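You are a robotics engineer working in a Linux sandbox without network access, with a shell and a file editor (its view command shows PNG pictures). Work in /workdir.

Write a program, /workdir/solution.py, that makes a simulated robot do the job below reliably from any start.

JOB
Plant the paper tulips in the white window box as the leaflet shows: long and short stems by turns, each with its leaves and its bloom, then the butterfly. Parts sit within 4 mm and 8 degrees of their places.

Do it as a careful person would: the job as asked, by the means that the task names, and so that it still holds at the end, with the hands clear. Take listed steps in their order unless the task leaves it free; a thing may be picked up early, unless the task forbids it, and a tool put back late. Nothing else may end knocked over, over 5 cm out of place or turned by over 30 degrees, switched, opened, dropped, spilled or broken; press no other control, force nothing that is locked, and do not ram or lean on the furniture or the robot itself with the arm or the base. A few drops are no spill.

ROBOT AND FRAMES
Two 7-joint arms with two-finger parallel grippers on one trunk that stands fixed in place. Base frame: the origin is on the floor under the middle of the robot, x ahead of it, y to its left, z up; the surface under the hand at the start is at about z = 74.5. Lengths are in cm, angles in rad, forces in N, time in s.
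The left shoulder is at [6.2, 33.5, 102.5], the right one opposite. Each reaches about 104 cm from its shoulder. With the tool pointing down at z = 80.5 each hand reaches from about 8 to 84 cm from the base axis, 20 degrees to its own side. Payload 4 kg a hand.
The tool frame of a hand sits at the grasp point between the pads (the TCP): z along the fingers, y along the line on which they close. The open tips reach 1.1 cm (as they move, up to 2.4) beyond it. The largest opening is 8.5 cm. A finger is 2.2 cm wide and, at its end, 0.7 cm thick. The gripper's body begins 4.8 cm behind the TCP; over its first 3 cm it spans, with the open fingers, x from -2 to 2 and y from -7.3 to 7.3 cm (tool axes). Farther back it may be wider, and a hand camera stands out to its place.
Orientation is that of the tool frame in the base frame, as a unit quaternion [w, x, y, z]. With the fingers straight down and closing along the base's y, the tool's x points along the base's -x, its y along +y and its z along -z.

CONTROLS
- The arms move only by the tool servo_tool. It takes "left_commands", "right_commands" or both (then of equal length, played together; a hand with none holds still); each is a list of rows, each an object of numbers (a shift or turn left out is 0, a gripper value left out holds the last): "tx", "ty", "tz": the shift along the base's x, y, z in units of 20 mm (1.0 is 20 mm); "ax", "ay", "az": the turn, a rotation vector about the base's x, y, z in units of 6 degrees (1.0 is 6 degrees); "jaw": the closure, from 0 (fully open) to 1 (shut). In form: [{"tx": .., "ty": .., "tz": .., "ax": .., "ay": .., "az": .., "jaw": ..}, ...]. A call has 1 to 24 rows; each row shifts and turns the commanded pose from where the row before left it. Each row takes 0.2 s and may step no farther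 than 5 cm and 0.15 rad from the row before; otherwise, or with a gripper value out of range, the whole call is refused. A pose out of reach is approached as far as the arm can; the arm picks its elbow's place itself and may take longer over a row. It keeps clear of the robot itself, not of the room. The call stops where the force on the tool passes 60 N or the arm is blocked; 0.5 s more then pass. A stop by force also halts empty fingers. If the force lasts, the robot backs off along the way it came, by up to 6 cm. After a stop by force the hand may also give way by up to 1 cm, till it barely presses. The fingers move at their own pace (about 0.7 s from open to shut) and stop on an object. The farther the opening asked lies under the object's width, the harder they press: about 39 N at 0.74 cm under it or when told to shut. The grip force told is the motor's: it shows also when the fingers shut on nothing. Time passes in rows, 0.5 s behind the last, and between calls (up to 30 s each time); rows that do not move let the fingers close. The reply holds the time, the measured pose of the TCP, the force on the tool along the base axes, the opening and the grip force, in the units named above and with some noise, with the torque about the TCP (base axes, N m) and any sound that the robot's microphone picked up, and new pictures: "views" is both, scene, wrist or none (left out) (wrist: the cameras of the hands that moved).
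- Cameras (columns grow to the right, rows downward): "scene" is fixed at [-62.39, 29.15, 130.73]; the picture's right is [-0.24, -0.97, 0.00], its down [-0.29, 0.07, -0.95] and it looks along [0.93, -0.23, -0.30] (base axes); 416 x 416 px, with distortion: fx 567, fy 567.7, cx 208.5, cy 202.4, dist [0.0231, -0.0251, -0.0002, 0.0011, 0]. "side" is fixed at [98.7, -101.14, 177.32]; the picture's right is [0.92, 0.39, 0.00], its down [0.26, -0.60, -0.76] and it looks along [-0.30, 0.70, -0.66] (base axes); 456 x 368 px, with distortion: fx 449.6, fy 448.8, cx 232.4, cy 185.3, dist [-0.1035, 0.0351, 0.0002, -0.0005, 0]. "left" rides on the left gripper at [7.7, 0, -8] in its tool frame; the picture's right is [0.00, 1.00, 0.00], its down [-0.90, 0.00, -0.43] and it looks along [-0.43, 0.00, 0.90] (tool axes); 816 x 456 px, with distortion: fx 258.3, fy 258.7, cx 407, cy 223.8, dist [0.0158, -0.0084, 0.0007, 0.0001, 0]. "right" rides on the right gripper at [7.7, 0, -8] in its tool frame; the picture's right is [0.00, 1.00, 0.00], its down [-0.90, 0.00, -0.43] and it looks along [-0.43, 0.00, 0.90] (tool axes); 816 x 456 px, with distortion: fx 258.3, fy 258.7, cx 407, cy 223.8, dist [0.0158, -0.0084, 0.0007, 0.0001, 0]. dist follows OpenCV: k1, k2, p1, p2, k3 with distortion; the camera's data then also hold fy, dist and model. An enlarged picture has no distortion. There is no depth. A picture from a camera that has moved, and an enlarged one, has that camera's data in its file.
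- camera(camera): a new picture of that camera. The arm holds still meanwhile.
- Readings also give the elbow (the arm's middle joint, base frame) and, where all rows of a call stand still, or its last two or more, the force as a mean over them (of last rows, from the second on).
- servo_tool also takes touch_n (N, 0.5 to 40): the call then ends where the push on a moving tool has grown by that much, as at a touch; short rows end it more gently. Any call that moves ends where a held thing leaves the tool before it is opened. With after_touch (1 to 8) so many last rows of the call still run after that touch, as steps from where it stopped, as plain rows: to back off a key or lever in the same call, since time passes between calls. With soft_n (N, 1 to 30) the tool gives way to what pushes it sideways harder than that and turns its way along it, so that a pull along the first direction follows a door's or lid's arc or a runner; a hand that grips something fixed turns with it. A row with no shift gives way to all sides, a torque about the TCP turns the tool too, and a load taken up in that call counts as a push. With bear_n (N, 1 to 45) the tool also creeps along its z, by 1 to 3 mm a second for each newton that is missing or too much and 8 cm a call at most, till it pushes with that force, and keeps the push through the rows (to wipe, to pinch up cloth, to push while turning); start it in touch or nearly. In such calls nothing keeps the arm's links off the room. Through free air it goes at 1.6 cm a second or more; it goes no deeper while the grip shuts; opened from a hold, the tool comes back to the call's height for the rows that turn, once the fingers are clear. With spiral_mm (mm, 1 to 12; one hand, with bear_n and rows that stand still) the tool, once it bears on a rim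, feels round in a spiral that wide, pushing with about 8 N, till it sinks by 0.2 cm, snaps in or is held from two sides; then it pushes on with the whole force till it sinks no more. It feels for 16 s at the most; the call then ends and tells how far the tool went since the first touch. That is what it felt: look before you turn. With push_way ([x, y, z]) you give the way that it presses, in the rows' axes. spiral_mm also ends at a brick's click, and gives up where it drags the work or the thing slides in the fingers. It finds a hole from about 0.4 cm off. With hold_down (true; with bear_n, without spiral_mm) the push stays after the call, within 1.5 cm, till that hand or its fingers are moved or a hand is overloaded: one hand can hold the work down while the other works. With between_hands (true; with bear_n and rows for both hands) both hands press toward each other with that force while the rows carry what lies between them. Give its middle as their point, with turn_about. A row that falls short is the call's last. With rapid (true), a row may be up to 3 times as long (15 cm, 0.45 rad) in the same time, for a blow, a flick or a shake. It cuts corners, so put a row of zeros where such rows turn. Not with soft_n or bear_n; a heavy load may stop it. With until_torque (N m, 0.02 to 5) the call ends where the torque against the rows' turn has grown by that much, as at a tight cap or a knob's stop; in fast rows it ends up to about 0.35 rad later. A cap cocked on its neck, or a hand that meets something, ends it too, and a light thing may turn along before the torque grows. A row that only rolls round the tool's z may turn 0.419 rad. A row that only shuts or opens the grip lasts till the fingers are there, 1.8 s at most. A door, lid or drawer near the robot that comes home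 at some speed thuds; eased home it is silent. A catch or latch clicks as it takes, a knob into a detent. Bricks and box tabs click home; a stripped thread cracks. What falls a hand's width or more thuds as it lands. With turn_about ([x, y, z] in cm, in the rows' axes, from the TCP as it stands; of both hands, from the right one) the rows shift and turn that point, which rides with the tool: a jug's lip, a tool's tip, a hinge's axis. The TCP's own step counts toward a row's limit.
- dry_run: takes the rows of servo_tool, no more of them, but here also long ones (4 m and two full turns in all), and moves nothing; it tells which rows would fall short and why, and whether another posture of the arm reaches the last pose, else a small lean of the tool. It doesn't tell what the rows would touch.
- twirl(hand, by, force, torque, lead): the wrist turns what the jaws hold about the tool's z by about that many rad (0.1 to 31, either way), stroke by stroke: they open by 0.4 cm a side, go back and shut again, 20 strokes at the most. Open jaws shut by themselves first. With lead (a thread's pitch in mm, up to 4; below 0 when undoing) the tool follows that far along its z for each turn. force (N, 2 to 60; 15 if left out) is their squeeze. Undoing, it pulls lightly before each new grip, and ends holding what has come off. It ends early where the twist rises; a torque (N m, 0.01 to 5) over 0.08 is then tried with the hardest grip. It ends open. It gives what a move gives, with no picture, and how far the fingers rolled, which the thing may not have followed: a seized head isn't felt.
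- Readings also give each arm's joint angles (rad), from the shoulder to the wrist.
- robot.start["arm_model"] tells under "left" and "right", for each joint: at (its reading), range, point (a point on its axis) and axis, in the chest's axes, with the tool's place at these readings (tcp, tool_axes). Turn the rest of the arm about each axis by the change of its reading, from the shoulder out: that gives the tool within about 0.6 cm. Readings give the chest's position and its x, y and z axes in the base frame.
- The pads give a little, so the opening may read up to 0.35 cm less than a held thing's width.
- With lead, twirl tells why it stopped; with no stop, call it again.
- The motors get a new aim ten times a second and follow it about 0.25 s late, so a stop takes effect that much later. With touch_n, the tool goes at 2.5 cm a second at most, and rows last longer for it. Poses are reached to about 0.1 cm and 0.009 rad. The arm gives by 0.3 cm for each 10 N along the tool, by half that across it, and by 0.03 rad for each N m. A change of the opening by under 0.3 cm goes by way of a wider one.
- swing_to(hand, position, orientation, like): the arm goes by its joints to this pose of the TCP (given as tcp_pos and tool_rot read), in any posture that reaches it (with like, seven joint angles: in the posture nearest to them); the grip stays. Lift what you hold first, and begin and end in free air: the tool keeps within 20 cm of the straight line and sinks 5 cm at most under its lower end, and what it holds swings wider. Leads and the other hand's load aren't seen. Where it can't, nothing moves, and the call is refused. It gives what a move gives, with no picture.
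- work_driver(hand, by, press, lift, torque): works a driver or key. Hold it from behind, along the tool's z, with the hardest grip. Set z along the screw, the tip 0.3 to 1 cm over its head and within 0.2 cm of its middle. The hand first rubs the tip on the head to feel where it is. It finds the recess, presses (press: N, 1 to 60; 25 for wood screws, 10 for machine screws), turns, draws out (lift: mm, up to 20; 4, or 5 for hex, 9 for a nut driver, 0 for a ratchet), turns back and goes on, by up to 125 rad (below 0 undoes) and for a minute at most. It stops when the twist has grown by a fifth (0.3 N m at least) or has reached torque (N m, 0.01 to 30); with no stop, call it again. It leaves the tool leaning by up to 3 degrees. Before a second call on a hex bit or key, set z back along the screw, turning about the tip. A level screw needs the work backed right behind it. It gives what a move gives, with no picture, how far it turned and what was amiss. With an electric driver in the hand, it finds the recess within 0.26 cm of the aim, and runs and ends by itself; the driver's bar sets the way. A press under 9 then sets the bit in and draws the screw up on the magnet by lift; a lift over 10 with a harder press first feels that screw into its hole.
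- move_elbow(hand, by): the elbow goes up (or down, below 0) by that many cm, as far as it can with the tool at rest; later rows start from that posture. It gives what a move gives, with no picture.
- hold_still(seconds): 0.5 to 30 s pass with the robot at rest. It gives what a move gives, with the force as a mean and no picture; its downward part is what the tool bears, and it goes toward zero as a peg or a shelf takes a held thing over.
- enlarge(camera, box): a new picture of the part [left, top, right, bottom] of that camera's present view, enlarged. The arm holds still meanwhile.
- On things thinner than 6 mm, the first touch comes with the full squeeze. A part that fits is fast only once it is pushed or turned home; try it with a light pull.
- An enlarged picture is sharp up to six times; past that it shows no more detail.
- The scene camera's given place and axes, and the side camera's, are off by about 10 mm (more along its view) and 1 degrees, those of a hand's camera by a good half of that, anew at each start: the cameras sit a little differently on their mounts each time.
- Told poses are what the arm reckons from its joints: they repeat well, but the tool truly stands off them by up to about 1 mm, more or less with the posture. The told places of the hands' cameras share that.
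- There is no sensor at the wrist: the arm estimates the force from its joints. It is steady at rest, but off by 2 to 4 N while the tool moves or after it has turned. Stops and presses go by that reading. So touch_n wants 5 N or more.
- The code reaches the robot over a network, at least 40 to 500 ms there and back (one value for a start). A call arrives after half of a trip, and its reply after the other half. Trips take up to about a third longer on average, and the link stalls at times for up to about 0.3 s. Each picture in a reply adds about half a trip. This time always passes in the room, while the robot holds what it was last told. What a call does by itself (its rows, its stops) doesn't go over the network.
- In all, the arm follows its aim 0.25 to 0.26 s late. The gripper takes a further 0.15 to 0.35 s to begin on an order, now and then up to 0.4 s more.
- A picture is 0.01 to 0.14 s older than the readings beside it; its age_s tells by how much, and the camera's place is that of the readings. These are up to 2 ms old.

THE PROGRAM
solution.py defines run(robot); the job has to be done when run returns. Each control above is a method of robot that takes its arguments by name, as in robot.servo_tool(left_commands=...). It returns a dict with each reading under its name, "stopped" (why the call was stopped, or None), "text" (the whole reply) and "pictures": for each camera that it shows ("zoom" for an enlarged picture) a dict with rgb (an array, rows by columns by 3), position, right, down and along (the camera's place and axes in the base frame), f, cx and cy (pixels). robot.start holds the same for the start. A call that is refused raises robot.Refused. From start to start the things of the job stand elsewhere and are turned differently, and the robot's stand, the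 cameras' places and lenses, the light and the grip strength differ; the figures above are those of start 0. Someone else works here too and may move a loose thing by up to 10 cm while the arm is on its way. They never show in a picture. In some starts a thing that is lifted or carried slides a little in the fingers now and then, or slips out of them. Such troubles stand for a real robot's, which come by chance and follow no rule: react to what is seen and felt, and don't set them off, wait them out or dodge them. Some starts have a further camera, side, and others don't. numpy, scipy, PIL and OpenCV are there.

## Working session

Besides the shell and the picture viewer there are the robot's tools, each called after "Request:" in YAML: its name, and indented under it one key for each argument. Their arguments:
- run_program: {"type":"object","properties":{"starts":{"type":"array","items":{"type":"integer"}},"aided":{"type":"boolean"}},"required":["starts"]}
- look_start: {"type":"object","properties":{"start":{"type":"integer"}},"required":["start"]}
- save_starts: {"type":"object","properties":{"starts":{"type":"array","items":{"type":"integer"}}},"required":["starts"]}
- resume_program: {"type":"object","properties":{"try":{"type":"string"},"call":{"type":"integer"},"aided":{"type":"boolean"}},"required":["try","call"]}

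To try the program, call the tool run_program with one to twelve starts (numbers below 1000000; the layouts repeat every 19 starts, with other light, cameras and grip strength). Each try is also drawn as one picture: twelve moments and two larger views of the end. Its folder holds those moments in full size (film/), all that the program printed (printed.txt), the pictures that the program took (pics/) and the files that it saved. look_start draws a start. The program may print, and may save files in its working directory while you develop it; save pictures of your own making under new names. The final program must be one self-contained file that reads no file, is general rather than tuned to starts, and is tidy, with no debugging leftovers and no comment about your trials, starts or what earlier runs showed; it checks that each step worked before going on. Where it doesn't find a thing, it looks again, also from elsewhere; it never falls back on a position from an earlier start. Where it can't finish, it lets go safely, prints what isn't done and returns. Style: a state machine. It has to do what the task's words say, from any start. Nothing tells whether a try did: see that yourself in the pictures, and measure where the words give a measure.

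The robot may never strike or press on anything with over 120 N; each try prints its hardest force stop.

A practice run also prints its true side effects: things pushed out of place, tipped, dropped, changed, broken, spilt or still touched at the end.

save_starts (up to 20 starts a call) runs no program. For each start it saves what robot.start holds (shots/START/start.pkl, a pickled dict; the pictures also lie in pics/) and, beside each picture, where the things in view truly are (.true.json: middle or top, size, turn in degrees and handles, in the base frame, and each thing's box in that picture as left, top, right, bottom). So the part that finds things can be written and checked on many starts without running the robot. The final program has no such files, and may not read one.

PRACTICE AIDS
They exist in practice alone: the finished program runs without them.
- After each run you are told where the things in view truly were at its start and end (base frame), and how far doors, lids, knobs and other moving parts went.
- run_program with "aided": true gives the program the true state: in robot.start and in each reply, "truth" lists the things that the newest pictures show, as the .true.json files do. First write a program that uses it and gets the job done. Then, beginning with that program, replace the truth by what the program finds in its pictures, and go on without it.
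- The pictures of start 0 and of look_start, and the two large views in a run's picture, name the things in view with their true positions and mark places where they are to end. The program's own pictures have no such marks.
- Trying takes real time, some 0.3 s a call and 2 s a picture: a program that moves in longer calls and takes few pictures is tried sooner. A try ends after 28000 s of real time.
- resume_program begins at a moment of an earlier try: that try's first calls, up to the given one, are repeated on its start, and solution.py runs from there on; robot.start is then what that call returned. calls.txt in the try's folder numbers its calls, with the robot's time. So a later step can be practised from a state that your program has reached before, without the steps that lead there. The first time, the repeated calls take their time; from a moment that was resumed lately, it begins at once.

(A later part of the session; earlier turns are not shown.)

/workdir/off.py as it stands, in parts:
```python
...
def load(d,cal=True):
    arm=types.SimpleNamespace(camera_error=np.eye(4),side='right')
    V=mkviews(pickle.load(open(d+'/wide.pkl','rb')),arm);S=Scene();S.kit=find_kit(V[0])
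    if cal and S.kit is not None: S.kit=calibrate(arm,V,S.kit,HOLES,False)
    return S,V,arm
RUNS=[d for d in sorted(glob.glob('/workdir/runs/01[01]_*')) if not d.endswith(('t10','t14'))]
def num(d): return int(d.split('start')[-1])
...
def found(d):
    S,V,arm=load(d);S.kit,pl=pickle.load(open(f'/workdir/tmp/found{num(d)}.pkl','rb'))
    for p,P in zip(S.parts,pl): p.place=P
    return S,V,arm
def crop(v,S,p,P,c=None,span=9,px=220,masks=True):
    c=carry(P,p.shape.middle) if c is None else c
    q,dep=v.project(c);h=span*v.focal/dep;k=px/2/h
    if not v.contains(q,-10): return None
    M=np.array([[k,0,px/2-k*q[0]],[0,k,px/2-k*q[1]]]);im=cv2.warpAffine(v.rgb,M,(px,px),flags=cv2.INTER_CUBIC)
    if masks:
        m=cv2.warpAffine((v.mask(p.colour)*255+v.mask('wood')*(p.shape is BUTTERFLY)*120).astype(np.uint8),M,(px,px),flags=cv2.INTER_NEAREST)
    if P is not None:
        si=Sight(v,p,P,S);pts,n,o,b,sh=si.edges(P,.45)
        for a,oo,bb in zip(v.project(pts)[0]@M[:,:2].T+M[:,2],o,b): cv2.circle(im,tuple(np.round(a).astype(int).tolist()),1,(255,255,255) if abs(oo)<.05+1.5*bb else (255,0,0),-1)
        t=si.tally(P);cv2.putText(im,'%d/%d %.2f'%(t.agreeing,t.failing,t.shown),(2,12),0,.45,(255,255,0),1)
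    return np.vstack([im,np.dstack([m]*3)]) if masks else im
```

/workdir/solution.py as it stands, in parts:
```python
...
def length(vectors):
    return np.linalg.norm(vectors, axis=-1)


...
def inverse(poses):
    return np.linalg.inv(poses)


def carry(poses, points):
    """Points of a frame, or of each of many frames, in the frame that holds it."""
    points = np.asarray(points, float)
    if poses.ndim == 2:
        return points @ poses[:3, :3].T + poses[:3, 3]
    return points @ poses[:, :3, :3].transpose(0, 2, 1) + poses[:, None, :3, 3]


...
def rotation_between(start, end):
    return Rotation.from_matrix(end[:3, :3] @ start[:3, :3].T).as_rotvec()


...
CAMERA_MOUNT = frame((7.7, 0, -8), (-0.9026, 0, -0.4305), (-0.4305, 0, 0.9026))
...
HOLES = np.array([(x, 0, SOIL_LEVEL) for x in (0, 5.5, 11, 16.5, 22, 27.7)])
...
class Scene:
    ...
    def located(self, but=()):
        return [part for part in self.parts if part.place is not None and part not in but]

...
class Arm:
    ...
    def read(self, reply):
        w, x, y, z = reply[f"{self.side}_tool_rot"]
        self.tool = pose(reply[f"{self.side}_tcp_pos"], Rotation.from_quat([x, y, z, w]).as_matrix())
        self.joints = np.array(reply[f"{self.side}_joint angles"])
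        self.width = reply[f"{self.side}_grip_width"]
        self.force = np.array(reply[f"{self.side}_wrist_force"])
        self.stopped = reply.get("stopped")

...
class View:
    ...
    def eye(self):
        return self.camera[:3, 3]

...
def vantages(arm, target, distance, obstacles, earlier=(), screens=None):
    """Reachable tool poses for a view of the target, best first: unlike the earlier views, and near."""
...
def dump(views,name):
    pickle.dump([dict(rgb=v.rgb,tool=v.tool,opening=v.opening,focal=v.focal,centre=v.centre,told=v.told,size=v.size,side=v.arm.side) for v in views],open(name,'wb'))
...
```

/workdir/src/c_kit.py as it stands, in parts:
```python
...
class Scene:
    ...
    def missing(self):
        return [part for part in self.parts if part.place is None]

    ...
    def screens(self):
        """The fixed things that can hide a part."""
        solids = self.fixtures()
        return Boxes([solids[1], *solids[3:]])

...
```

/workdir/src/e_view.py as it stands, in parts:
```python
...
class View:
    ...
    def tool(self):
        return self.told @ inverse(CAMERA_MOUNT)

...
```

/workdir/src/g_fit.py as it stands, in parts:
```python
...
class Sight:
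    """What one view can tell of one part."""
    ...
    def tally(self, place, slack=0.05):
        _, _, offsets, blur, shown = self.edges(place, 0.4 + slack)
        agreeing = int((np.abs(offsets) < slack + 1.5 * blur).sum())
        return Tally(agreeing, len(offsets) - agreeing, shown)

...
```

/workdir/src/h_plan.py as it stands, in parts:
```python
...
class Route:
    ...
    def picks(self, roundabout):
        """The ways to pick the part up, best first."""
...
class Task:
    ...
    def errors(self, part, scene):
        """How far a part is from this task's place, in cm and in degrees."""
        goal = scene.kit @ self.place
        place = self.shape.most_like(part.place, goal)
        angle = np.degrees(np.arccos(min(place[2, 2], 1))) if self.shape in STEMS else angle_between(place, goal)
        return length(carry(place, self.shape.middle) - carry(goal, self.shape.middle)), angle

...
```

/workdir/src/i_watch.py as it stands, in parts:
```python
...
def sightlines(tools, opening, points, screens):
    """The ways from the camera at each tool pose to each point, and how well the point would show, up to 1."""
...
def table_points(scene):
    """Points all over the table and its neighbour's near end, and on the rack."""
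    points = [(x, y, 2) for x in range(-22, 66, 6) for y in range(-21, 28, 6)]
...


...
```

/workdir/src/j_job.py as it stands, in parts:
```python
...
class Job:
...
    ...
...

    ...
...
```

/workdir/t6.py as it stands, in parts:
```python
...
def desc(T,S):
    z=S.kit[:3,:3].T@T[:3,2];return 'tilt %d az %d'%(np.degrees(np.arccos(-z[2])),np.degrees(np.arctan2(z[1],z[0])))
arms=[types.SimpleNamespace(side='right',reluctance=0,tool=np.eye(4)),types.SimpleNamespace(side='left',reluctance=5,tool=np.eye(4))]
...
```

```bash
    points = carry(scene.kit, [*points, *RACK_HOLES + 11 * Z])
    return points[Boxes(scene.fixtures()).gap(points) > 0]


def free_holes(scene):
    """The holes with no part in or on them."""
    holes = np.vstack([HOLES, RACK_HOLES])
    return holes[scene.obstacles().tree.query(carry(scene.kit, holes + 1.5 * Z))[0] > 1.2]


def reconsider(scene, views):
    """Settles the doubted parts by these views: where they were, or missing. Then looks for the missing ones."""
    for part in [part for part in scene.located() if part.doubted]:
        sights = [Sight(view, part, part.place, scene) for view in views]
        place = refit(part, part.place, sights, scene)
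        confirming, score = witnesses(sights, place)
        hidden = scene.mouth(part, part.place) is not None and not any(s.tally(part.place, 0.2).refutes for s in sights)
        if score > 0 and (spread_of(confirming, part.middle) > 12 or confirming and hidden):
            part.place, part.sights = place, confirming
        elif not hidden:
            part.place, part.sights = None, []
        part.doubted = False
    missing = scene.missing()
    search(scene, views)
    for part in missing:
        if part.place is not None:
            sights, part.sights = [Sight(sight.view, part, part.place, scene) for sight in part.sights], []
            part.place = refit(part, part.place, sights, scene)
            for sight in sights:
                part.keep(sight)


E
cat > src/j_job.py <<'E'
# ---------------------------------------------------------------------------------------------
# The job

STATE_LIMIT, TRIES_A_TASK, HUNTS_IN_A_ROW = 600, 9, 3
PARKING = {"right": (24, -52, 114), "left": (24, 52, 114)}
OVERVIEWS = [((40, -14, 114), 15, 25), ((58, -16, 114), 15, 30), ((44, -6, 114), 0, 0),
             ((44, -20, 114), -20, 30), ((44, 0, 114), 45, 30), ((34, -8, 112), 10, 10)]
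PROBES = [[np.zeros(3), *(carry(spin, radius * X) for spin in turns_about_z(count))]
          for radius, count in ((0, 0), (0.25, 6), (0.45, 8))]


def hand_pose(position, heading, tilt):
    """The tool pose with the fingers down, tilted away from the robot, and the camera on the far side."""
    return moved(turn(Z, heading) @ turn(Y, -tilt) @ turn(X, 180), position)


class Job:
    """The state machine. Each state is a method that returns the next one."""

    def __init__(self, robot):
        self.scene = Scene()
        self.arms = [Arm(robot, "right"), Arm(robot, "left")]
        self.arm = self.arms[0]
        self.tries = Counter()
        self.views, self.hunts, self.surveys = [], 0, 0
        self.reviewed, self.cleared = set(), set()
        self.route = self.picks = self.pick = None
        self.hold = self.station = self.spot = None
        self.misses = self.mishaps = 0

    def run(self):
        state = self.clear_hands
        for count in range(STATE_LIMIT + 20):
            if count >= STATE_LIMIT and self.hold is None:
                state = self.finish
            try:
                state = state()
            except Setback as setback:
                print(f"{state.__name__}: {setback}")
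                state = self.recover
            if state is None:
                return

    @property
    def part(self):
        return self.route.part

    # Finding things

    def clear_hands(self):
        for arm in self.arms:
            arm.glide([moved(arm.tool, (PARKING[arm.side][2] - arm.tool[2, 3]) * Z)], opening=2.0)
        left = self.arms[1]
        left.parked = left.glide([pose(PARKING["left"], left.tool[:3, :3])])
        return self.find_box

    def find_box(self):
        self.scene.kit = None
        self.surveys += 1
        for overview in OVERVIEWS[self.surveys - 1:]:
            try:
                self.arm.travel(hand_pose(*overview), self.scene.obstacles())
            except NoWay:
                continue
            self.views = [self.arm.photograph()]
            self.scene.kit = find_kit(self.views[0])
            if self.scene.kit is not None:
                return self.survey
        print("the window box is not in sight")
        return self.finish

    def survey(self):
        scene = self.scene
        self.views = tour(self.arm, scene, table_points(scene), 6, self.views)
        self.views += tour(self.arm, scene, carry(scene.kit, HOLES), 3)
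        scene.kit = calibrate(self.arm, self.views, scene.kit, HOLES, kit_is_known=False)
        reconsider(scene, self.views)
        return self.choose

    def inspect(self):
        """Looks afresh at the doubted parts and round them."""
        around = [carry(spin, 7 * X) for spin in turns_about_z(6)]
        doubted = [part for part in self.scene.located() if part.doubted]
        points = np.vstack([np.vstack([Shape.thin_out(part.points, 1.8), part.middle + around]) for part in doubted])
        self.views, self.hunts = tour(self.arm, self.scene, points, 3), 0
        reconsider(self.scene, self.views)
        return self.choose

    def hunt(self):
        """Looks for the missing parts all over the table."""
        self.hunts += 1
        self.views = tour(self.arm, self.scene, table_points(self.scene), 4, self.views[-10:])
        reconsider(self.scene, self.views)
        return self.choose

    # Deciding

    def choose(self):
        scene = self.scene
        if any(part.doubted for part in scene.located()):
            return self.inspect
        if scene.missing() and self.hunts < HUNTS_IN_A_ROW:
            return self.hunt
        for task in TASKS:
            if not task.doer(scene) and (not task.stem or task.stem.doer(scene)) and self.tries[task] < TRIES_A_TASK:
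                self.tries[task] += 1
                return self.plan(task)
        return self.finish

    def plan(self, task):
        scene, goal = self.scene, self.scene.kit @ task.place
        spare = [part for part in scene.located(but=[other.doer(scene) for other in TASKS]) if part.name == task.name]
        askew = [part for part in spare if length((part.place - goal)[:2, 3]) < 1.5]
        for part in set(askew) - self.reviewed:
            self.reviewed.add(part)
            part.doubted = True
            return self.inspect
        routes = [Route(scene, self.arms, part, goal) for part in askew or spare]
        self.route, self.picks = self.best_of(routes, roundabout=False)
        if not self.picks or self.picks[0].cost > 6:
            self.route, self.picks = self.best_of(routes, roundabout=True)
        in_the_way = routes and self.in_the_way((self.route or routes[0]).part, goal)
        if in_the_way:
            self.cleared.add(in_the_way)
            route, picks = self.best_of([Route(scene, self.arms, in_the_way)], roundabout=True)
            if picks:
                self.route, self.picks = route, picks
        if not self.picks:
            self.tries[task] = TRIES_A_TASK
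            raise Setback(f"no way to fetch a {task.name}")
        return self.take_arm

    @staticmethod
    def best_of(routes, roundabout):
        best = None, []
        for route in routes:
            picks = route.picks(roundabout)
            if picks and (not best[1] or picks[0].cost < best[1][0].cost):
                best = route, picks
            if roundabout and picks and picks[0].cost < 15:
                break
        return best

    def in_the_way(self, part, goal):
        """A part that has to be moved before this one is planted, or None."""
        scene = self.scene
        above = part_above(scene, part, part.place, part.points[:, 2].min() + 1) or part_above(scene, part, goal, 0)
        if above:
            return above
        for other in scene.located(but=[*self.cleared, *(task.doer(scene) for task in TASKS)]):
            self.cleared.add(other)
            if other is not part and self.will_be_walled_in(other):
                return other
        return None

    def will_be_walled_in(self, part):
        """Whether the parts that are planted before this one will leave the hand no good grip on it."""
        scene = self.scene
        last = max(number for number, task in enumerate(TASKS) if task.name == part.name)
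        planted = [carry(scene.kit @ task.place, task.shape.points) for task in TASKS[:last]]
        costs = []
        for more in (planted, ()):
            obstacles = scene.obstacles(but=scene.parts, more=more)
            station = Station.at(part.place, part.shape, obstacles)
            grips = grips_for(part.shape)
            cost = access(self.arms, part.shape, [station], grips, obstacles)[1][:, 0].min(-1)
            costs.append((cost + [[grip.cost + arm.reluctance for grip in grips] for arm in self.arms]).min())
        return costs[0] > costs[1] + 4

    # Fetching a part

    def take_arm(self):
        """Parks the other arm, and calibrates this one's camera when it is first used."""
        wanted = self.picks[0].arm
        if wanted is not self.arm:
            self.park(self.arm)
            self.arm = wanted
        if not wanted.calibrated:
            holes, views = free_holes(self.scene), []
            for count in (5, 3, 3):
                views = tour(wanted, self.scene, carry(self.scene.kit, holes), count, views)
                try:
                    calibrate(wanted, views, self.scene.kit, holes, kit_is_known=True)
                    return self.approach
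                except Setback as setback:
                    print(f"{wanted.side} camera: {setback}")
            self.park(wanted)
            self.arms.remove(wanted)
            self.arm = self.arms[0]
            return self.choose
        return self.approach

    def park(self, arm):
        if not arm.parked:
            for heading in (0, 90, -90, 180):
                try:
                    arm.travel(hand_pose(PARKING[arm.side], heading, 0), self.scene.obstacles())
                except NoWay:
                    continue
                arm.parked = True
                return
            raise NoWay(f"no way to park the {arm.side} arm")

    def approach(self):
        """Brings the open fingers before the part, and checks that it is still there."""
        arm, part, scene = self.arm, self.part, self.scene
        for self.pick in (pick for pick in self.picks if pick.arm is arm):
            tool, rise = self.pick.tool, self.pick.station.rise
            try:
                arm.travel(backed(tool, STAND_OFF), scene.obstacles(), self.pick.grip.opening, then=[tool, moved(tool, rise * Z)])
                break
            except NoWay:
                continue
        else:
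            raise NoWay(f"no way to the {part.name}")
        view, planned = look(arm, scene), part.place
        if part.sights and not any(other.doubted for other in scene.located()):
            part.place = part.shape.most_like(refit(part, planned, part.sights, scene), planned)
            tally = Sight(view, part, part.place, scene).tally(part.place, 0.1)
            part.doubted = tally.shown > 0.2 and not tally.confirms
        if any(other.doubted for other in scene.located()) or part.shape.distance(planned, part.place) > 0.7:
            return self.choose
        if part.shape not in STEMS or part.place[2, 2] > 0.95:
            self.pick.tool = part.place @ inverse(planned) @ self.pick.tool
        return self.grasp

    def grasp(self):
        arm, part, tool, grip = self.arm, self.part, self.pick.tool, self.pick.grip
        arm.glide([backed(tool, STAND_OFF - 1)], pace=1.0)
        arm.settle(backed(tool, STAND_OFF - 1), np.zeros(3), 0.12)
        part.doubted = True
        if not arm.glide([tool], pace=0.5, touch_n=10):
            raise Setback(f"the fingers met something before the {part.name}")
        arm.settle(tool, np.zeros(3), 0.12)
        arm.set_fingers(grip.width - 0.7)
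        if not self.grips_something() or arm.width > grip.width + 0.6:
            raise Setback(f"the fingers did not close on the {part.name}")
        self.hold, self.misses, self.mishaps = inverse(arm.tool) @ part.place, 0, 0
        part.doubted, part.sights = False, []
        self.reviewed.discard(part)
        if not arm.glide([moved(arm.tool, (self.pick.station.rise + 0.5) * Z)], pace=0.5, touch_n=25):
            raise Setback(f"the {part.name} did not come up freely")
        self.see_hold(close=False)
        return self.bring

    def grips_something(self):
        return self.arm.width > self.arm.opening + 0.12

    def see_hold(self, close):
        """Measures how the part sits in the fingers. Returns the view."""
        arm, part = self.arm, self.part
        arm.play([{"tx": 0.0}])
        part.place = arm.tool @ self.hold
        if not self.grips_something():
            raise Setback(f"the {part.name} has slipped out")
        for enlarged in ([True, False] if close else [False]):
            view = arm.photograph([*part.points, *self.points_to_aim_by()]) if enlarged else look(arm, self.scene, part)
            place = fit_held(view, part, self.scene)
            if place is not None:
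                part.place, self.hold = place, inverse(arm.tool) @ place
                return view
        raise Setback(f"the {part.name} does not show in the fingers")

    def points_to_aim_by(self):
        mouth = self.scene.mouth(self.part, self.spot)
        return [] if mouth is None else mouth + 0.8 * SIGNS * (1, 1, 0)

    # Putting it in its place

    def bring(self):
        """Carries the part to above its goal, else to a way station, else back to where it was."""
        arm, part, origin = self.arm, self.part, self.pick.station
        grip = Grip(inverse(self.hold), self.pick.grip.width, for_planting=self.pick.grip.for_planting and self.misses < len(PROBES))
        load = carry(self.hold, part.shape.points)
        for station, tool in chain(self.route.drops(arm, grip), [(origin, origin.place @ grip.hold)]):
            self.station, self.spot = station, tool @ self.hold
            try:
                arm.travel(self.hover(), self.route.obstacles, load=load, then=[tool, backed(tool, STAND_OFF)])
            except NoWay:
                continue
            self.misses = 0
            return self.aim
        return self.put_down

    def hover(self):
        """The tool pose that holds the part above its spot; a rod so high that its hole shows."""
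        in_hole = self.part.shape in RODS and self.scene.mouth(self.part, self.spot) is not None
        return moved(self.spot, (self.station.rise + (2.0 if in_hole else 0.3)) * Z) @ inverse(self.hold)

    def aim(self):
        """Looks closely at the part above its spot, and sets it straight."""
        arm, part, scene = self.arm, self.part, self.scene
        for _ in range(3):
            expected = self.hold
            view = self.see_hold(close=True)
            if part.shape.distance(self.hold, expected) < 1.0:
                break
            tool = self.spot @ inverse(self.hold)
            if self.route.obstacles.hand_gap(np.array([tool, self.hover()]), self.pick.grip.opening).min() < 0.15:
                return self.bring
            arm.travel(self.hover(), self.route.obstacles, load=carry(self.hold, part.shape.points))
        self.mouth = scene.mouth(part, self.spot)
        if self.mouth is not None and part.shape in RODS:
            pixel = hole_pixel(view, self.mouth, 0.35)
            if pixel is not None:
                self.mouth = view.on_level(pixel[None], self.mouth[2])[0]
        return self.set_down if self.mouth is None else self.insert

    def insert(self):
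        """Feels the part into its hole or onto its stem, and pushes it home."""
        arm, part = self.arm, self.part
        home, foot = self.spot @ inverse(self.hold), self.hold[:3, 3]
        entry = moved(home, self.mouth - self.spot[:3, 3])
        for probe in PROBES[self.misses]:
            above = moved(entry, probe + 0.6 * Z)
            arm.glide([above], pace=0.5, touch_n=10)
            arm.settle(above, foot)
            if arm.sink(entry[2, 3] - 0.8, 0.15, 6):
                break
            arm.glide([moved(arm.tool, (above[2, 3] - arm.tool[2, 3]) * Z)], pace=0.5)
        else:
            return self.try_again()
        if part.shape is LEAF:
            arm.glide([moved(home, 0.6 * Z)], pace=0.5, touch_n=10)
        for touch in (8, 14):
            arm.sink(home[2, 3] + 0.5, 0.4, touch)
            arm.sink(home[2, 3] - (0.05 if part.shape is LEAF else 0.25), 0.15, touch)
            if arm.tool[2, 3] < home[2, 3] + 0.22:
                return self.release
        return self.try_again()

    def try_again(self):
        arm = self.arm
        print(f"the {self.part.name} did not go home")
        self.misses += 1
        if not arm.glide([moved(arm.tool, (self.hover()[2, 3] - arm.tool[2, 3]) * Z)], pace=0.5, touch_n=25):
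            raise Setback(f"the {self.part.name} did not come up freely")
        return self.aim if self.misses < len(PROBES) else self.bring

    def set_down(self):
        tool = self.spot @ inverse(self.hold)
        self.arm.glide([moved(tool, 0.7 * Z)], pace=0.5, touch_n=8)
        self.arm.sink(tool[2, 3] - 0.1, 0.15, 6)
        return self.release

    def put_down(self):
        """Lowers the part where the hand is, until it touches."""
        self.arm.sink(self.scene.kit[2, 3] - 3, 0.4, 6)
        return self.release

    def release(self):
        """Lets go, draws back, and checks where the part is."""
        arm, part, scene = self.arm, self.part, self.scene
        part.place, self.hold = arm.tool @ self.hold, None
        arm.set_fingers(self.pick.grip.opening)
        part.doubted = True
        if not arm.glide([backed(arm.tool, STAND_OFF)], pace=0.5, touch_n=12):
            raise Setback(f"the fingers did not come away from the {part.name}")
        part.doubted, part.sights = False, []
        look(arm, scene)
        if part.sights and part.place[2, 2] > 0.97:
            part.place = refit(part, part.place, part.sights, scene)
        else:
            part.doubted = True
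        return self.choose

    # Setbacks, and the end

    def recover(self):
        arm = self.arm
        if not self.arms[0].calibrated:
            return self.find_box
        if self.hold is not None:
            arm.play([{"tx": 0.0}] * 3)
            self.part.place = arm.tool @ self.hold
            self.mishaps += 1
            if self.grips_something():
                return self.bring if self.mishaps < 3 else self.put_down
            self.hold, self.part.doubted = None, True
        if self.pick is not None and arm.width < self.pick.grip.opening - 0.4:
            arm.set_fingers(self.pick.grip.opening)
        if self.scene.obstacles().hand_gap(arm.tool[None], arm.width)[0] < 1.5:
            arm.withdraw(-STAND_OFF * arm.tool[:3, 2], self.scene.obstacles(but=self.scene.parts))
        return self.choose

    def finish(self):
        if self.scene.kit is not None:
            try:
                self.park(self.arm)
            except Setback as setback:
                print(setback)
        undone = [f"{task.name} at hole {task.hole + 1}" for task in TASKS if self.scene.kit is None or not task.doer(self.scene)]
        print("Not done: " + ", ".join(undone) if undone else "The window box is planted.")


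def run(robot):
    Job(robot).run()
E
sed -i 's/from itertools import combinations, product/from itertools import chain, combinations, product/' src/a_geometry.py
python - <<'E'
import re
s=open('/workdir/off.py').read()
s=s.replace(";v.masks={}","").replace("calibrate(arm,V,S.kit)","calibrate(arm,V,S.kit,HOLES,False)")
open('/workdir/off.py','w').write(s)
E
ls runs/009_start9; python - <<'E'
import json,glob
t=json.load(open(glob.glob('/workdir/shots/0/pics/*right.true.json')[0]));print({k:v for k,v in t.items() if k!='things'});print(t['things'][0]);print([x['name'] for x in t['things']])
E
```

```text
calls.txt
film
film.png
log.pkl
pics
printed.txt
solution.py
{'time_s': 0.0}
{'name': 'long paper stem', 'centre': [42.6, 10.8, 83.4], 'size': [1.0, 1.0, 16.0], 'yaw': -45.0, 'tilt': 0, 'foot_top_z': [75.4, 91.4], 'box': [541, 135, 623, 166]}
['long paper stem', 'paper leaf pair', 'red paper tulip', 'short paper stem', 'paper leaf pair', 'yellow paper tulip', 'long paper stem', 'paper leaf pair', 'pink paper tulip', 'short paper stem', 'paper leaf pair', 'purple paper tulip', 'long paper stem', 'paper leaf pair', 'orange paper tulip', 'blue butterfly pick']
```

```bash
cd /workdir; ls runs/011_start1/pics | head; sed -i 's/self.hold = self.station = self.spot = None/self.hold = self.station = self.spot = self.mouth = None/' src/j_job.py
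cat > dev_tail.py <<'E'


import pickle, time, traceback
np.set_printoptions(precision=2,suppress=True,linewidth=200)
LOG=open('log.txt','w');EV=[]
def log(*a):
    print(*a,file=LOG,flush=True)
class Proxy:
    def __init__(s,r): s.r=r;s.start=r.start;s.Refused=r.Refused;s.n=0;s.t=0;s.truth=None
    def __getattr__(s,name):
        def f(**k):
            s.n+=1
            try: R=getattr(s.r,name)(**k)
            except s.r.Refused as e: log('   refused',s.n,name,str(e)[:150]);raise
            s.t=R.get('time',s.t)
            if R.get('truth') is not None and name=='enlarge': s.truth=R['truth']
            side='left' if 'left_commands' in k or k.get('hand')=='left' else 'right'
            if R.get('stopped'): log('   stop',s.n,str(R['stopped'])[:110],np.array(R[side+'_tcp_pos']),np.array(R[side+'_wrist_force']))
            if 'heard' in R.get('text',''): log('   sound',s.n,[l for l in R['text'].split('\n') if 'heard' in l])
            if name!='enlarge': EV.append(('move',s.n,side,R[side+'_tcp_pos'],R[side+'_wrist_force'],R[side+'_grip_width']))
            return R
        return f
def terr(part,P=None):
    P=part.place if P is None else P
    T=RB.truth
    if isinstance(T,dict): T=T.get('things')
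    if not T or P is None: return ''
    key={'long':'long','shor':'short','leaf':'leaf','butt':'butterfly'}.get(part.name[:4],part.colour)
    T=[t for t in T if key in t['name']]
    if not T: return 'notruth'
    c=carry(P,(part.shape.corners.min(0)+part.shape.corners.max(0))/2)
    t=min(T,key=lambda t:length(np.array(t['centre'])-c))
    return 'err %s tilt %.1f/%s yaw %.0f/%s'%(c-t['centre'],np.degrees(np.arccos(np.clip(P[2,2],-1,1))),t.get('tilt'),np.degrees(np.arctan2(P[1,0],P[0,0])),t.get('yaw'))
def kp(J,p): return carry(inverse(J.scene.kit),p).round(1)
def desc(J,T):
    z=J.scene.kit[:3,:3].T@T[:3,2];return 'tilt %d az %d'%(np.degrees(np.arccos(-z[2])),np.degrees(np.arctan2(z[1],z[0])))
_photo=Arm.photograph
def photo(self,points=None):
    v=_photo(self,points);v.n=RB.n
    EV.append(('view',RB.n,dict(opening=v.opening,focal=v.focal,centre=v.centre,told=v.told,size=v.size),self.side,JOB.scene.kit,[p.place for p in JOB.scene.parts],self.camera_error,JOB.route and JOB.scene.parts.index(JOB.part),RB.truth))
    return v
Arm.photograph=photo
_fh=fit_held
def fit_held(view,part,scene):
    P=_fh(view,part,scene)
    if P is None: log('   held',view.n,'None');return P
    t=Sight(view,part,P,scene).tally(P);d=inverse(view.tool)
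    log('   held',view.n,'%d/%d %.2f'%(t.agreeing,t.failing,t.shown),'foot',(d@P-d@part.place)[:3,3],'rot',np.degrees(rotation_between(d@part.place,d@P)).round(1),terr(part,P))
    return P
def wrap(name):
    f=getattr(Job,name)
    def g(J,*a):
        t0=time.process_time();n0=RB.n
        try: nx=f(J,*a)
        except Setback as e: log(n0,'%.0fs'%RB.t,name,'SETBACK',e);raise
        x='';S=J.scene
        if name in('survey','inspect','hunt'): x='missing %s'%[p.name for p in S.missing()]
        if name=='survey': x+=' kit %s %.2f cam %s %s'%(S.kit[:3,3],np.degrees(np.arctan2(S.kit[1,0],S.kit[0,0])),J.arm.camera_error[:3,3],np.degrees(rotation_between(np.eye(4),J.arm.camera_error)))
        if name=='choose':
            if nx==J.take_arm: k=J.picks[0];x='%s %s cost %.1f %s w %s %s%s'%(J.part.name,kp(J,J.part.middle),k.cost,k.arm.side,k.grip.width,desc(J,k.tool),'' if J.route.goal else ' CLEAR')
            else: x='-> %s %s'%(nx.__name__,[(p.name,kp(J,p.middle)) for p in S.located() if p.doubted])
        if name=='approach': x=nx.__name__+' '+terr(J.part)
        if name=='grasp': x='width %.2f'%J.arm.width
        if name=='bring': x=nx.__name__+(' goal ' if J.station is J.route.goal else ' stage %s up %.2f '%(kp(J,J.spot[:3,3]),J.spot[2,2]))+desc(J,J.spot@inverse(J.hold))
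        if name=='aim' and J.mouth is not None: x='mouth %s'%(J.mouth-J.spot[:3,3])
        if name=='insert': x='%s left %s f %s'%(nx.__name__,(J.arm.tool@J.hold-J.spot)[:3,3],J.arm.force)
        if name=='release': x='%s %s %s'%(len(J.part.sights),[np.array(t.errors(J.part,S)) for t in TASKS if t.name==J.part.name and t.errors(J.part,S)[0]<3],terr(J.part))
        c=time.process_time()-t0
        if x or c>3: log(n0,'%.0fs'%RB.t,name,x,'cpu %.0f'%c if c>3 else '')
        if name in('release','finish','survey'): pickle.dump(EV,open('ev.pkl','wb'))
        return nx
    g.__name__=name;setattr(Job,name,g)
for _n in 'find_box survey inspect hunt choose take_arm approach grasp bring aim insert try_again set_down put_down release recover finish'.split(): wrap(_n)
def run(robot):
    global RB,JOB
    RB=Proxy(robot);JOB=Job(RB)
    if 'DEV_SETUP' in globals(): DEV_SETUP(JOB)
    try: JOB.run()
    except Exception: log(traceback.format_exc());print(traceback.format_exc()[-700:])
    pickle.dump(EV,open('ev.pkl','wb'))
E
cat > build.sh <<'E'
#!/bin/bash
cd /workdir; cat src/[a-z]_*.py > solution.py
[ "$1" = final ] || cat dev_tail.py >> solution.py
python -c "import ast;ast.parse(open('solution.py').read())"; python -m pyflakes solution.py 2>/dev/null | head; wc -l solution.py
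E
chmod +x build.sh; ./build.sh
cat > t9.py <<'E'
exec(open('off.py').read())
for d in RUNS[:3]:
    S,V,arm=found(d);print(num(d))
    st=pickle.load(open(f'shots/{num(d)}/start.pkl','rb'));J=Job(types.SimpleNamespace(start=st));J.scene=S;J.arm.calibrated=True
    J.arm.width=2.0;V=V[:1]
    for k in range(9):
        t0=time.process_time();T=vantages(J.arm,table_points(S) if k<6 else carry(S.kit,HOLES),V if k<6 else V[7:],S);J.arm.tool=T[0]
        v=types.SimpleNamespace(tool=T[0],opening=2.0);V.append(v);C=inverse(S.kit)@T[0]@CAMERA_MOUNT
        print('  ',C[:3,3].round(),C[:3,2],C[:3,1],round(time.process_time()-t0,2))
    r,q=sightlines(np.array([v.tool for v in V]),2.0,table_points(S),S.screens());print('seen<2',(carry(inverse(S.kit),table_points(S))[(q>0.2).sum(0)<2]).round().astype(int)[:,:2].tolist())
    for k in range(3):
        t0=time.process_time();n=J.choose();print(n.__name__,J.part.name,J.picks[0].cost,J.route.goal is not None,time.process_time()-t0)
        if J.route.goal: J.part.place=J.route.goal.place
        else: break
E
OMP_NUM_THREADS=1 timeout 500 python -u t9.py
```

```text
000_left.json
000_left.png
000_right.json
000_right.png
000_scene.json
000_scene.png
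000_side.json
000_side.png
006_zoom.json
006_zoom.png
2079 solution.py
0
   [ -4. -21.  32.] [ 0.11  0.17 -0.98] [0.53 0.82 0.21] 0.51
   [ 38. -21.  32.] [-0.13  0.16 -0.98] [-0.62  0.76  0.21] 0.49
   [-22.  -3.  32.] [ 0.2  -0.05 -0.98] [ 0.94 -0.25  0.21] 0.49
   [30.  0. 39.] [-0.02  0.05 -1.  ] [ 0.45 -0.89 -0.05] 0.49
   [ 56. -21.  32.] [-0.21  0.01 -0.98] [-0.98  0.05  0.21] 0.49
   [-4. -3. 32.] [ 0.01 -0.21 -0.98] [ 0.05 -0.98  0.21] 0.49
   [16. -0. 34.] [ 0.01 -0.21 -0.98] [ 0.05 -0.98  0.21] 0.06
   [-3. -7. 33.] [ 0.02  0.05 -1.  ] [-0.36 -0.93 -0.05] 0.06
   [ 31. -12.  37.] [-0.24  0.19 -0.95] [ 0.74 -0.6  -0.31] 0.06
seen<2 [[-16, 27], [-10, 27], [-4, 27], [2, 27], [8, 27], [14, 27], [20, 27], [26, 27], [32, 27], [50, 27], [56, 27], [62, -21], [62, 21], [62, 27]]
take_arm long stem 0.10578920862564681 True 5.237205448
take_arm long stem 0.10670834210313841 True 0.9982079310000014
take_arm long stem 0.32615928245404924 True 0.44543897600000015
3
   [44. -3. 32.] [-0.18  0.1  -0.98] [-0.85  0.49  0.21] 0.38
   [ -4. -21.  32.] [ 0.12  0.17 -0.98] [0.58 0.79 0.21] 0.37
   [-22.  -3.  32.] [ 0.2  -0.06 -0.98] [ 0.93 -0.3   0.21] 0.36
   [ 56. -21.  32.] [-0.15 -0.14 -0.98] [-0.73 -0.65  0.21] 0.37
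   [26.  9. 32.] [-0.   -0.21 -0.98] [-0.   -0.98  0.21] 0.39
   [-4.  9. 35.] [-0.29  0.1  -0.95] [ 0.9  -0.29 -0.31] 0.44
   [17. -0. 35.] [ 0.15 -0.14 -0.98] [ 0.73 -0.65  0.21] 0.04
   [-3. -7. 33.] [ 0.02  0.05 -1.  ] [-0.41 -0.91 -0.05] 0.05
   [35. -6. 37.] [-0.29  0.1  -0.95] [ 0.9  -0.29 -0.31] 0.05
seen<2 [[-4, 27], [2, 27], [8, 27], [14, 27], [20, 27], [26, 27], [32, 27], [50, -21], [62, -21], [62, 21], [62, 27]]Traceback (most recent call last):
  File "/workdir/t9.py", line 12, in <module>
    t0=time.process_time();n=J.choose();print(n.__name__,J.part.name,J.picks[0].cost,J.route.goal is not None,time.process_time()-t0)
                                                         ^^^^^^
  File "<string>", line 1648, in part
AttributeError: 'NoneType' object has no attribute 'part'
```

Request:
run_program:
  starts: [0,5,12]
  aided: true

```text
start 0: the program ran to its end; ended at 419 s after 197 calls; force stops 0; side effects: none; picture: runs/012_start0/film.png
truly, at the start (base frame, cm): long paper stem middle [42.6, 10.8, 83.4], turned -45.0 degrees; paper leaf pair middle [81.0, -33.6, 78.9], turned -104.0 degrees; red paper tulip middle [67.1, -20.4, 77.9], turned 24.0 degrees; short paper stem middle [35.5, 3.7, 81.9], turned -45.0 degrees; paper leaf pair middle [74.5, -24.9, 78.9], turned 61.0 degrees; yellow paper tulip middle [46.5, -10.5, 77.9], turned -154.0 degrees; long paper stem middle [46.1, 14.3, 83.4], turned -45.0 degrees; paper leaf pair middle [89.6, -28.6, 78.9], turned 47.0 degrees; pink paper tulip middle [69.6, -28.4, 77.9], turned -28.0 degrees; short paper stem middle [39.1, 7.2, 81.9], turned -45.0 degrees; paper leaf pair middle [96.7, -11.0, 78.9], turned -75.0 degrees; purple paper tulip middle [50.0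, -17.5, 77.9], turned 146.0 degrees; long paper stem middle [49.7, 17.9, 83.4], turned -45.0 degrees; paper leaf pair middle [94.5, -24.5, 78.9], turned 52.0 degrees; orange paper tulip middle [57.1, -18.8, 77.9], turned 157.0 degrees; blue butterfly pick middle [50.4, 24.4, 75.9], turned 130.0 degrees
truly, at the end (base frame, cm): long paper stem middle [64.9, -2.3, 84.4], turned -48.0 degrees; paper leaf pair middle [81.0, -33.6, 78.9], turned -104.0 degrees; red paper tulip middle [57.1, 5.5, 92.9], turned 45.0 degrees; short paper stem middle [68.7, -6.2, 82.9], turned -97.0 degrees; paper leaf pair middle [74.5, -24.9, 78.9], turned 61.0 degrees; yellow paper tulip middle [46.5, -10.5, 77.9], turned -154.0 degrees; long paper stem middle [57.1, 5.5, 84.4], turned -48.0 degrees; paper leaf pair middle [89.6, -28.6, 78.9], turned 47.0 degrees; pink paper tulip middle [64.9, -2.3, 92.9], turned -135.0 degrees; short paper stem middle [60.9, 1.6, 82.9], turned -6.0 degrees; paper leaf pair middle [96.7, -11.0, 78.9], turned -75.0 degrees; purple paper tulip middle [68.7, -6.1, 89.9], turned 135.0 degrees; long paper stem middle [72.7, -10.1, 84.4], turned -74.0 degrees; paper leaf pair middle [94.5, -24.5, 78.9], turned 52.0 degrees; orange paper tulip middle [72.7, -10.0, 92.9], turned 135.0 degrees; blue butterfly pick middle [50.4, 24.4, 75.9], turned 130.0 degrees
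approach: no way to the leaf pair
approach: no way to the leaf pair
approach: no way to the leaf pair
approach: no way to the leaf pair
approach: no way to the leaf pair
approach: no way to the leaf pair
approach: no way to the leaf pair
approach: no way to the leaf pair
approach: no way to the leaf pair
approach: no way to the leaf pair
approach: no way to the leaf pair
approach: no way to the leaf pair
approach: no way to the leaf pair
approach: no way to the leaf pair
approach: no way to the leaf pair
approach: no way to the leaf pair
approach: no way to the leaf pair
approach: no way to the leaf pair
approach: no way to the leaf pair
approach: no way to the leaf pair
approach: no way to the leaf pair
approach: no way to the leaf pair
approach: no way to the leaf pair
approach: no way to the leaf pair
approach: no way to the leaf pair
approach: no way to the leaf pair
approach: no way to the leaf pair
approach: no way to the leaf pair
approach: no way to the leaf pair
approach: no way to the leaf pair
approach: no way to the leaf pair
approach: no way to the leaf pair
approach: no way to the leaf pair
approach: no way to the leaf pair
approach: no way to the leaf pair
approach: no way to the leaf pair
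approach: no way to the leaf pair
approach: no way to the leaf pair
approach: no way to the leaf pair
approach: no way to the leaf pair
approach: no way to the leaf pair
approach: no way to the leaf pair
approach: no way to the leaf pair
approach: no way to the leaf pair
approach: no way to the leaf pair
approach: no way to the yellow bloom
approach: no way to the yellow bloom
approach: no way to the yellow bloom
approach: no way to the yellow bloom
approach: no way to the yellow bloom
approach: no way to the yellow bloom
approach: no way to the yellow bloom
approach: no way to the yellow bloom
approach: no way to the yellow bloom
approach: no way to the butterfly
approach: no way to the butterfly
approach: no way to the butterfly
approach: no way to the butterfly
approach: no way to the butterfly
approach: no way to the butterfly
approach: no way to the butterfly
approach: no way to the butterfly
approach: no way to the butterfly
Not done: leaf pair at hole 1, leaf pair at hole 2, leaf pair at hole 3, leaf pair at hole 4, leaf pair at hole 5, yellow bloom at hole 2, butterfly at hole 6

start 5: the program ran to its end; ended at 3629 s after 2030 calls; force stops 0; side effects: none; picture: runs/012_start5/film.png
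truly, at the start (base frame, cm): long paper stem middle [46.1, 7.2, 83.4], turned -45.0 degrees; paper leaf pair middle [79.3, -37.1, 78.9], turned 128.0 degrees; red paper tulip middle [64.5, -23.2, 77.9], turned -45.0 degrees; short paper stem middle [39.1, 0.2, 81.9], turned -45.0 degrees; paper leaf pair middle [73.0, -34.1, 78.9], turned -42.0 degrees; yellow paper tulip middle [43.1, -6.9, 77.9], turned -82.0 degrees; long paper stem middle [49.7, 10.8, 83.4], turned -45.0 degrees; paper leaf pair middle [90.2, -31.3, 78.9], turned 166.0 degrees; pink paper tulip middle [65.8, -32.7, 77.9], turned 24.0 degrees; short paper stem middle [42.6, 3.7, 81.9], turned -45.0 degrees; paper leaf pair middle [102.5, -19.5, 78.9], turned 82.0 degrees; purple paper tulip middle [57.0, -12.2, 77.9], turned 0.0 degrees; long paper stem middle [53.2, 14.3, 83.4], turned -45.0 degrees; paper leaf pair middle [70.9, -19.9, 78.9], turned -134.0 degrees; orange paper tulip middle [55.4, -22.3, 77.9], turned 149.0 degrees; blue butterfly pick middle [42.7, 11.1, 75.9], turned -50.0 degrees
truly, at the end (base frame, cm): long paper stem middle [60.6, 2.0, 84.4], turned -56.0 degrees; paper leaf pair middle [64.5, -1.9, 83.4], turned 135.0 degrees; red paper tulip middle [60.6, 2.0, 92.9], turned -45.0 degrees; short paper stem middle [64.5, -1.9, 82.9], turned -86.0 degrees; paper leaf pair middle [60.6, 1.9, 83.4], turned -45.0 degrees; yellow paper tulip middle [64.6, -1.9, 89.9], turned -135.0 degrees; long paper stem middle [76.2, -13.6, 84.4], turned -141.0 degrees; paper leaf pair middle [72.3, -9.8, 83.4], turned 136.0 degrees; pink paper tulip middle [68.5, -5.8, 92.9], turned -45.0 degrees; short paper stem middle [72.3, -9.7, 82.9], turned -115.0 degrees; paper leaf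 pair middle [76.1, -13.6, 83.4], turned 135.0 degrees; purple paper tulip middle [72.3, -9.7, 89.9], turned -45.0 degrees; long paper stem middle [68.4, -5.8, 84.4], turned -62.0 degrees; paper leaf pair middle [68.5, -5.9, 83.4], turned -45.0 degrees; orange paper tulip middle [76.2, -13.6, 92.9], turned 45.0 degrees; blue butterfly pick middle [56.3, 17.4, 81.3], turned -45.0 degrees
the long stem did not go home
the long stem did not go home
the long stem did not go home
the long stem did not go home
the long stem did not go home
the long stem did not go home
the long stem did not go home
the long stem did not go home
the long stem did not go home
the long stem did not go home
the long stem did not go home
the long stem did not go home
the long stem did not go home
the long stem did not go home
the long stem did not go home
the long stem did not go home
the long stem did not go home
the long stem did not go home
the long stem did not go home
the long stem did not go home
the long stem did not go home
the long stem did not go home
the long stem did not go home
the long stem did not go home
the long stem did not go home
the long stem did not go home
the long stem did not go home
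the long stem did not go home
the long stem did not go home
the long stem did not go home
the long stem did not go home
the long stem did not go home
the long stem did not go home
the long stem did not go home
the long stem did not go home
the long stem did not go home
the long stem did not go home
the long stem did not go home
the long stem did not go home
the long stem did not go home
the long stem did not go home
the long stem did not go home
the long stem did not go home
the long stem did not go home
the red bloom did not go home
aim: the butterfly does not show in the fingers
aim: the butterfly does not show in the fingers
aim: the butterfly does not show in the fingers
the butterfly did not go home
Not done: butterfly at hole 6

start 12: the program ran to its end; ended at 910 s after 485 calls; force stops 0; side effects: none; picture: runs/012_start12/film.png
truly, at the start (base frame, cm): long paper stem middle [46.1, 21.4, 83.4], turned -45.0 degrees; paper leaf pair middle [75.4, -27.5, 78.9], turned -106.0 degrees; red paper tulip middle [64.5, -9.0, 77.9], turned -45.0 degrees; short paper stem middle [39.1, 14.3, 81.9], turned -45.0 degrees; paper leaf pair middle [86.8, -25.6, 78.9], turned -131.0 degrees; yellow paper tulip middle [44.4, 3.8, 77.9], turned -3.0 degrees; long paper stem middle [49.7, 24.9, 83.4], turned -45.0 degrees; paper leaf pair middle [89.2, -19.2, 78.9], turned -134.0 degrees; pink paper tulip middle [72.3, -15.0, 77.9], turned -46.0 degrees; short paper stem middle [42.6, 17.9, 81.9], turned -45.0 degrees; paper leaf pair middle [100.3, 3.0, 78.9], turned 130.0 degrees; purple paper tulip middle [52.8, -3.0, 77.9], turned 109.0 degrees; long paper stem middle [53.2, 28.5, 83.4], turned -45.0 degrees; paper leaf pair middle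 [99.9, -6.7, 78.9], turned 167.0 degrees; orange paper tulip middle [59.6, -4.1, 77.9], turned -45.0 degrees; blue butterfly pick middle [53.0, 10.5, 75.9], turned -125.0 degrees
truly, at the end (base frame, cm): long paper stem middle [68.4, 8.3, 84.4], turned -47.0 degrees; paper leaf pair middle [60.6, 16.0, 83.4], turned -45.0 degrees; red paper tulip middle [60.6, 16.1, 92.9], turned -46.0 degrees; short paper stem middle [72.3, 4.4, 82.9], turned -102.0 degrees; paper leaf pair middle [64.5, 12.2, 83.4], turned -45.0 degrees; yellow paper tulip middle [64.5, 12.2, 89.9], turned -45.0 degrees; long paper stem middle [60.7, 16.1, 84.4], turned -45.0 degrees; paper leaf pair middle [68.4, 8.3, 83.4], turned -45.0 degrees; pink paper tulip middle [68.4, 8.3, 92.9], turned 45.0 degrees; short paper stem middle [64.5, 12.2, 82.9], turned -12.0 degrees; paper leaf pair middle [100.3, 3.0, 78.9], turned 130.0 degrees; purple paper tulip middle [72.3, 4.3, 89.9], turned 135.0 degrees; long paper stem middle [76.2, 0.5, 84.4], turned -73.0 degrees; paper leaf pair middle [72.3, 4.4, 83.4], turned 135.0 degrees; orange paper tulip middle [76.2, 0.5, 92.9], turned -45.0 degrees; blue butterfly pick middle [39.9, 13.7, 81.2], turned 47.0 degrees
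the long stem did not go home
the long stem did not go home
choose: no way to fetch a leaf pair
aim: the butterfly does not show in the fingers
aim: the butterfly does not show in the fingers
aim: the butterfly does not show in the fingers
choose: no way to fetch a butterfly
Not done: leaf pair at hole 5, butterfly at hole 6
```

```bash
cd /workdir; head -45 runs/012_start0/log.txt | cut -c1-190; grep -n -A3 "choose leaf" runs/012_start0/log.txt | head -8| cut -c1-190; grep -A2 -E "choose (yellow|butter)" runs/012_start0/log.txt | awk '!s[$4$5$6]++' | cut -c1-170
```

```text
5 48s survey missing [] kit [57.12  5.58 75.43] -45.06 cam [0.4  0.04 0.53] [-0.33 -0.23 -0.55] cpu 35
25 48s choose long stem [-14.   -1.5   8.1] cost 0.1 right w 1.0 tilt 0 az -168 cpu 5
25 80s approach grasp err [0.08 0.1  0.07] tilt 0.2/0 yaw -43/-45.0 
   held 33 54/10 0.81 foot [-0.    0.04  0.  ] rot [-0.3  0.  -0. ] err [0.08 0.08 0.08] tilt 0.1/0 yaw -43/-45.0
27 89s grasp width 1.00 
33 91s bring aim goal tilt 0 az -90 
   held 36 56/14 0.89 foot [-0.   -0.    0.01] rot [-0.  -0.1  0. ] err [0.03 0.08 0.  ] tilt 0.2/0 yaw -45/-48.0
34 91s aim mouth [ 0.02 -0.05  3.5 ] 
36 100s insert release left [0.03 0.05 0.01] f [-0.3 -0.6  1.8] 
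40 104s release 1 [array([0.03, 0.04])] err [0.04 0.06 0.03] tilt 0.0/0 yaw -45/-48.0 
43 104s choose long stem [-14.   -6.5   8. ] cost 0.1 right w 1.0 tilt 0 az -156 
43 107s approach grasp err [0.03 0.08 0.03] tilt 0.1/0 yaw -42/-45.0 
   held 51 46/8 0.69 foot [-0.03  0.01  0.  ] rot [-0.3 -0.1 -0. ] err [-0.03  0.07  0.04] tilt 0.3/0 yaw -42/-45.0
45 115s grasp width 1.00 
51 118s bring aim goal tilt 0 az 145 
   held 54 68/5 0.92 foot [0.01 0.03 0.11] rot [-0.   0.5 -0. ] err [-0.01 -0.03 -0.07] tilt 0.6/0 yaw -45/-49.0
52 119s aim mouth [ 0.03 -0.04  3.5 ] 
54 127s insert release left [ 0.07 -0.03 -0.14] f [ 0.3 -1.3  0.4] 
58 131s release 1 [array([0.05, 0.1 ])] err [0.02 0.05 0.03] tilt 0.1/0 yaw -45/-48.0 
61 131s choose long stem [-14.    3.5   8.1] cost 0.3 right w 1.0 tilt 14 az 105 
61 134s approach grasp err [0.   0.05 0.02] tilt 0.1/0 yaw -44/-45.0 
   held 69 42/8 0.94 foot [-0.26  0.01  0.92] rot [0.  0.1 0. ] err [ 0.    0.05 -0.92] tilt 0.1/0 yaw -44/-45.0
63 142s grasp width 1.00 
69 148s bring aim goal tilt 14 az 74 
   held 74 37/11 0.91 foot [-0.18 -0.03 -0.05] rot [-0.  -0.7 -0. ] err [-0.06 -0.   -0.9 ] tilt 0.7/0 yaw -75/-76.0
72 149s aim mouth [ 0.05 -0.01  3.5 ] 
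74 158s insert release left [ 0.04 -0.01 -0.24] f [0.6 0.6 0.6] 
78 162s release 1 [array([0.04, 0.33])] err [-0.    0.1   0.03] tilt 0.3/0 yaw -44/-74.0 
81 162s choose short stem [-14.  -11.5   6.5] cost 0.1 right w 1.0 tilt 0 az 85 
81 166s approach grasp err [-0.02  0.15  0.05] tilt 0.2/0 yaw -39/-45.0 
   held 89 35/8 0.65 foot [-0.01 -0.05  0.  ] rot [ 0.1 -0.  -0. ] err [-0.02  0.09  0.04] tilt 0.1/0 yaw -39/-45.0
83 175s grasp width 1.00 
89 177s bring aim goal tilt 0 az -168 
   held 92 55/7 0.94 foot [0.04 0.09 0.04] rot [-0.1  0.1 -0. ] err [ 0.03  0.16 -0.04] tilt 0.4/0 yaw -1/-6.0
90 178s aim mouth [0.03 0.01 3.5 ] 
92 186s insert release left [ 0.01  0.04 -0.01] f [-1.4  0.2  3.1] 
96 191s release 1 [array([0.05, 0.19])] err [-0.04  0.08  0.03] tilt 0.2/0 yaw -47/-6.0 
99 191s choose short stem [-14.  -16.5   6.5] cost 0.1 right w 1.0 tilt 0 az 30 
99 194s approach grasp err [0.07 0.13 0.03] tilt 0.1/0 yaw -53/-45.0 
   held 107 47/16 0.95 foot [-0.24  0.02  0.55] rot [-0.2 -0.2  0. ] err [-0.12 -0.04 -0.54] tilt 0.2/0 yaw -53/-45.0
101 202s grasp width 1.00 
107 205s bring aim goal tilt 0 az 105 
   held 110 58/9 0.97 foot [ 0.15 -0.04 -0.4 ] rot [ 0.1  0.8 -0. ] err [-0.    0.03 -0.1 ] tilt 1.0/0 yaw -105/-96.0
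108 206s aim mouth [ 0.07 -0.06  3.5 ] 
110 216s insert release left [ 0.03 -0.02 -0.15] f [-0.1 -0.9  0.6] 
47:119 220s choose leaf pair [47.2 -1.1  2.7] cost 0.4 right w 2.55 tilt 41 az 1 
48-119 220s approach SETBACK no way to the leaf pair
49:120 223s choose leaf pair [47.2 -1.1  2.7] cost 0.4 right w 2.55 tilt 41 az 1 
50-120 223s approach SETBACK no way to the leaf pair
51:120 223s choose leaf pair [47.2 -1.1  2.7] cost 0.4 right w 2.55 tilt 41 az 1 
52-120 223s approach SETBACK no way to the leaf pair
53:120 223s choose leaf pair [47.2 -1.1  2.7] cost 0.4 right w 2.55 tilt 41 az 1 
54-120 223s approach SETBACK no way to the leaf pair
120 223s choose yellow bloom [  3.8 -18.8   2.4] cost 0.5 right w 3.55 tilt 45 az -18 
120 223s approach SETBACK no way to the yellow bloom
121 255s choose purple bloom [ 11.2 -21.2   2.4] cost 0.6 right w 3.55 tilt 14 az 101 
--
196 384s choose butterfly [-18.    9.6   0.8] cost 11.1 right w 0.8 tilt 16 az 15 cpu 20
196 384s choose -> finish [] 
```

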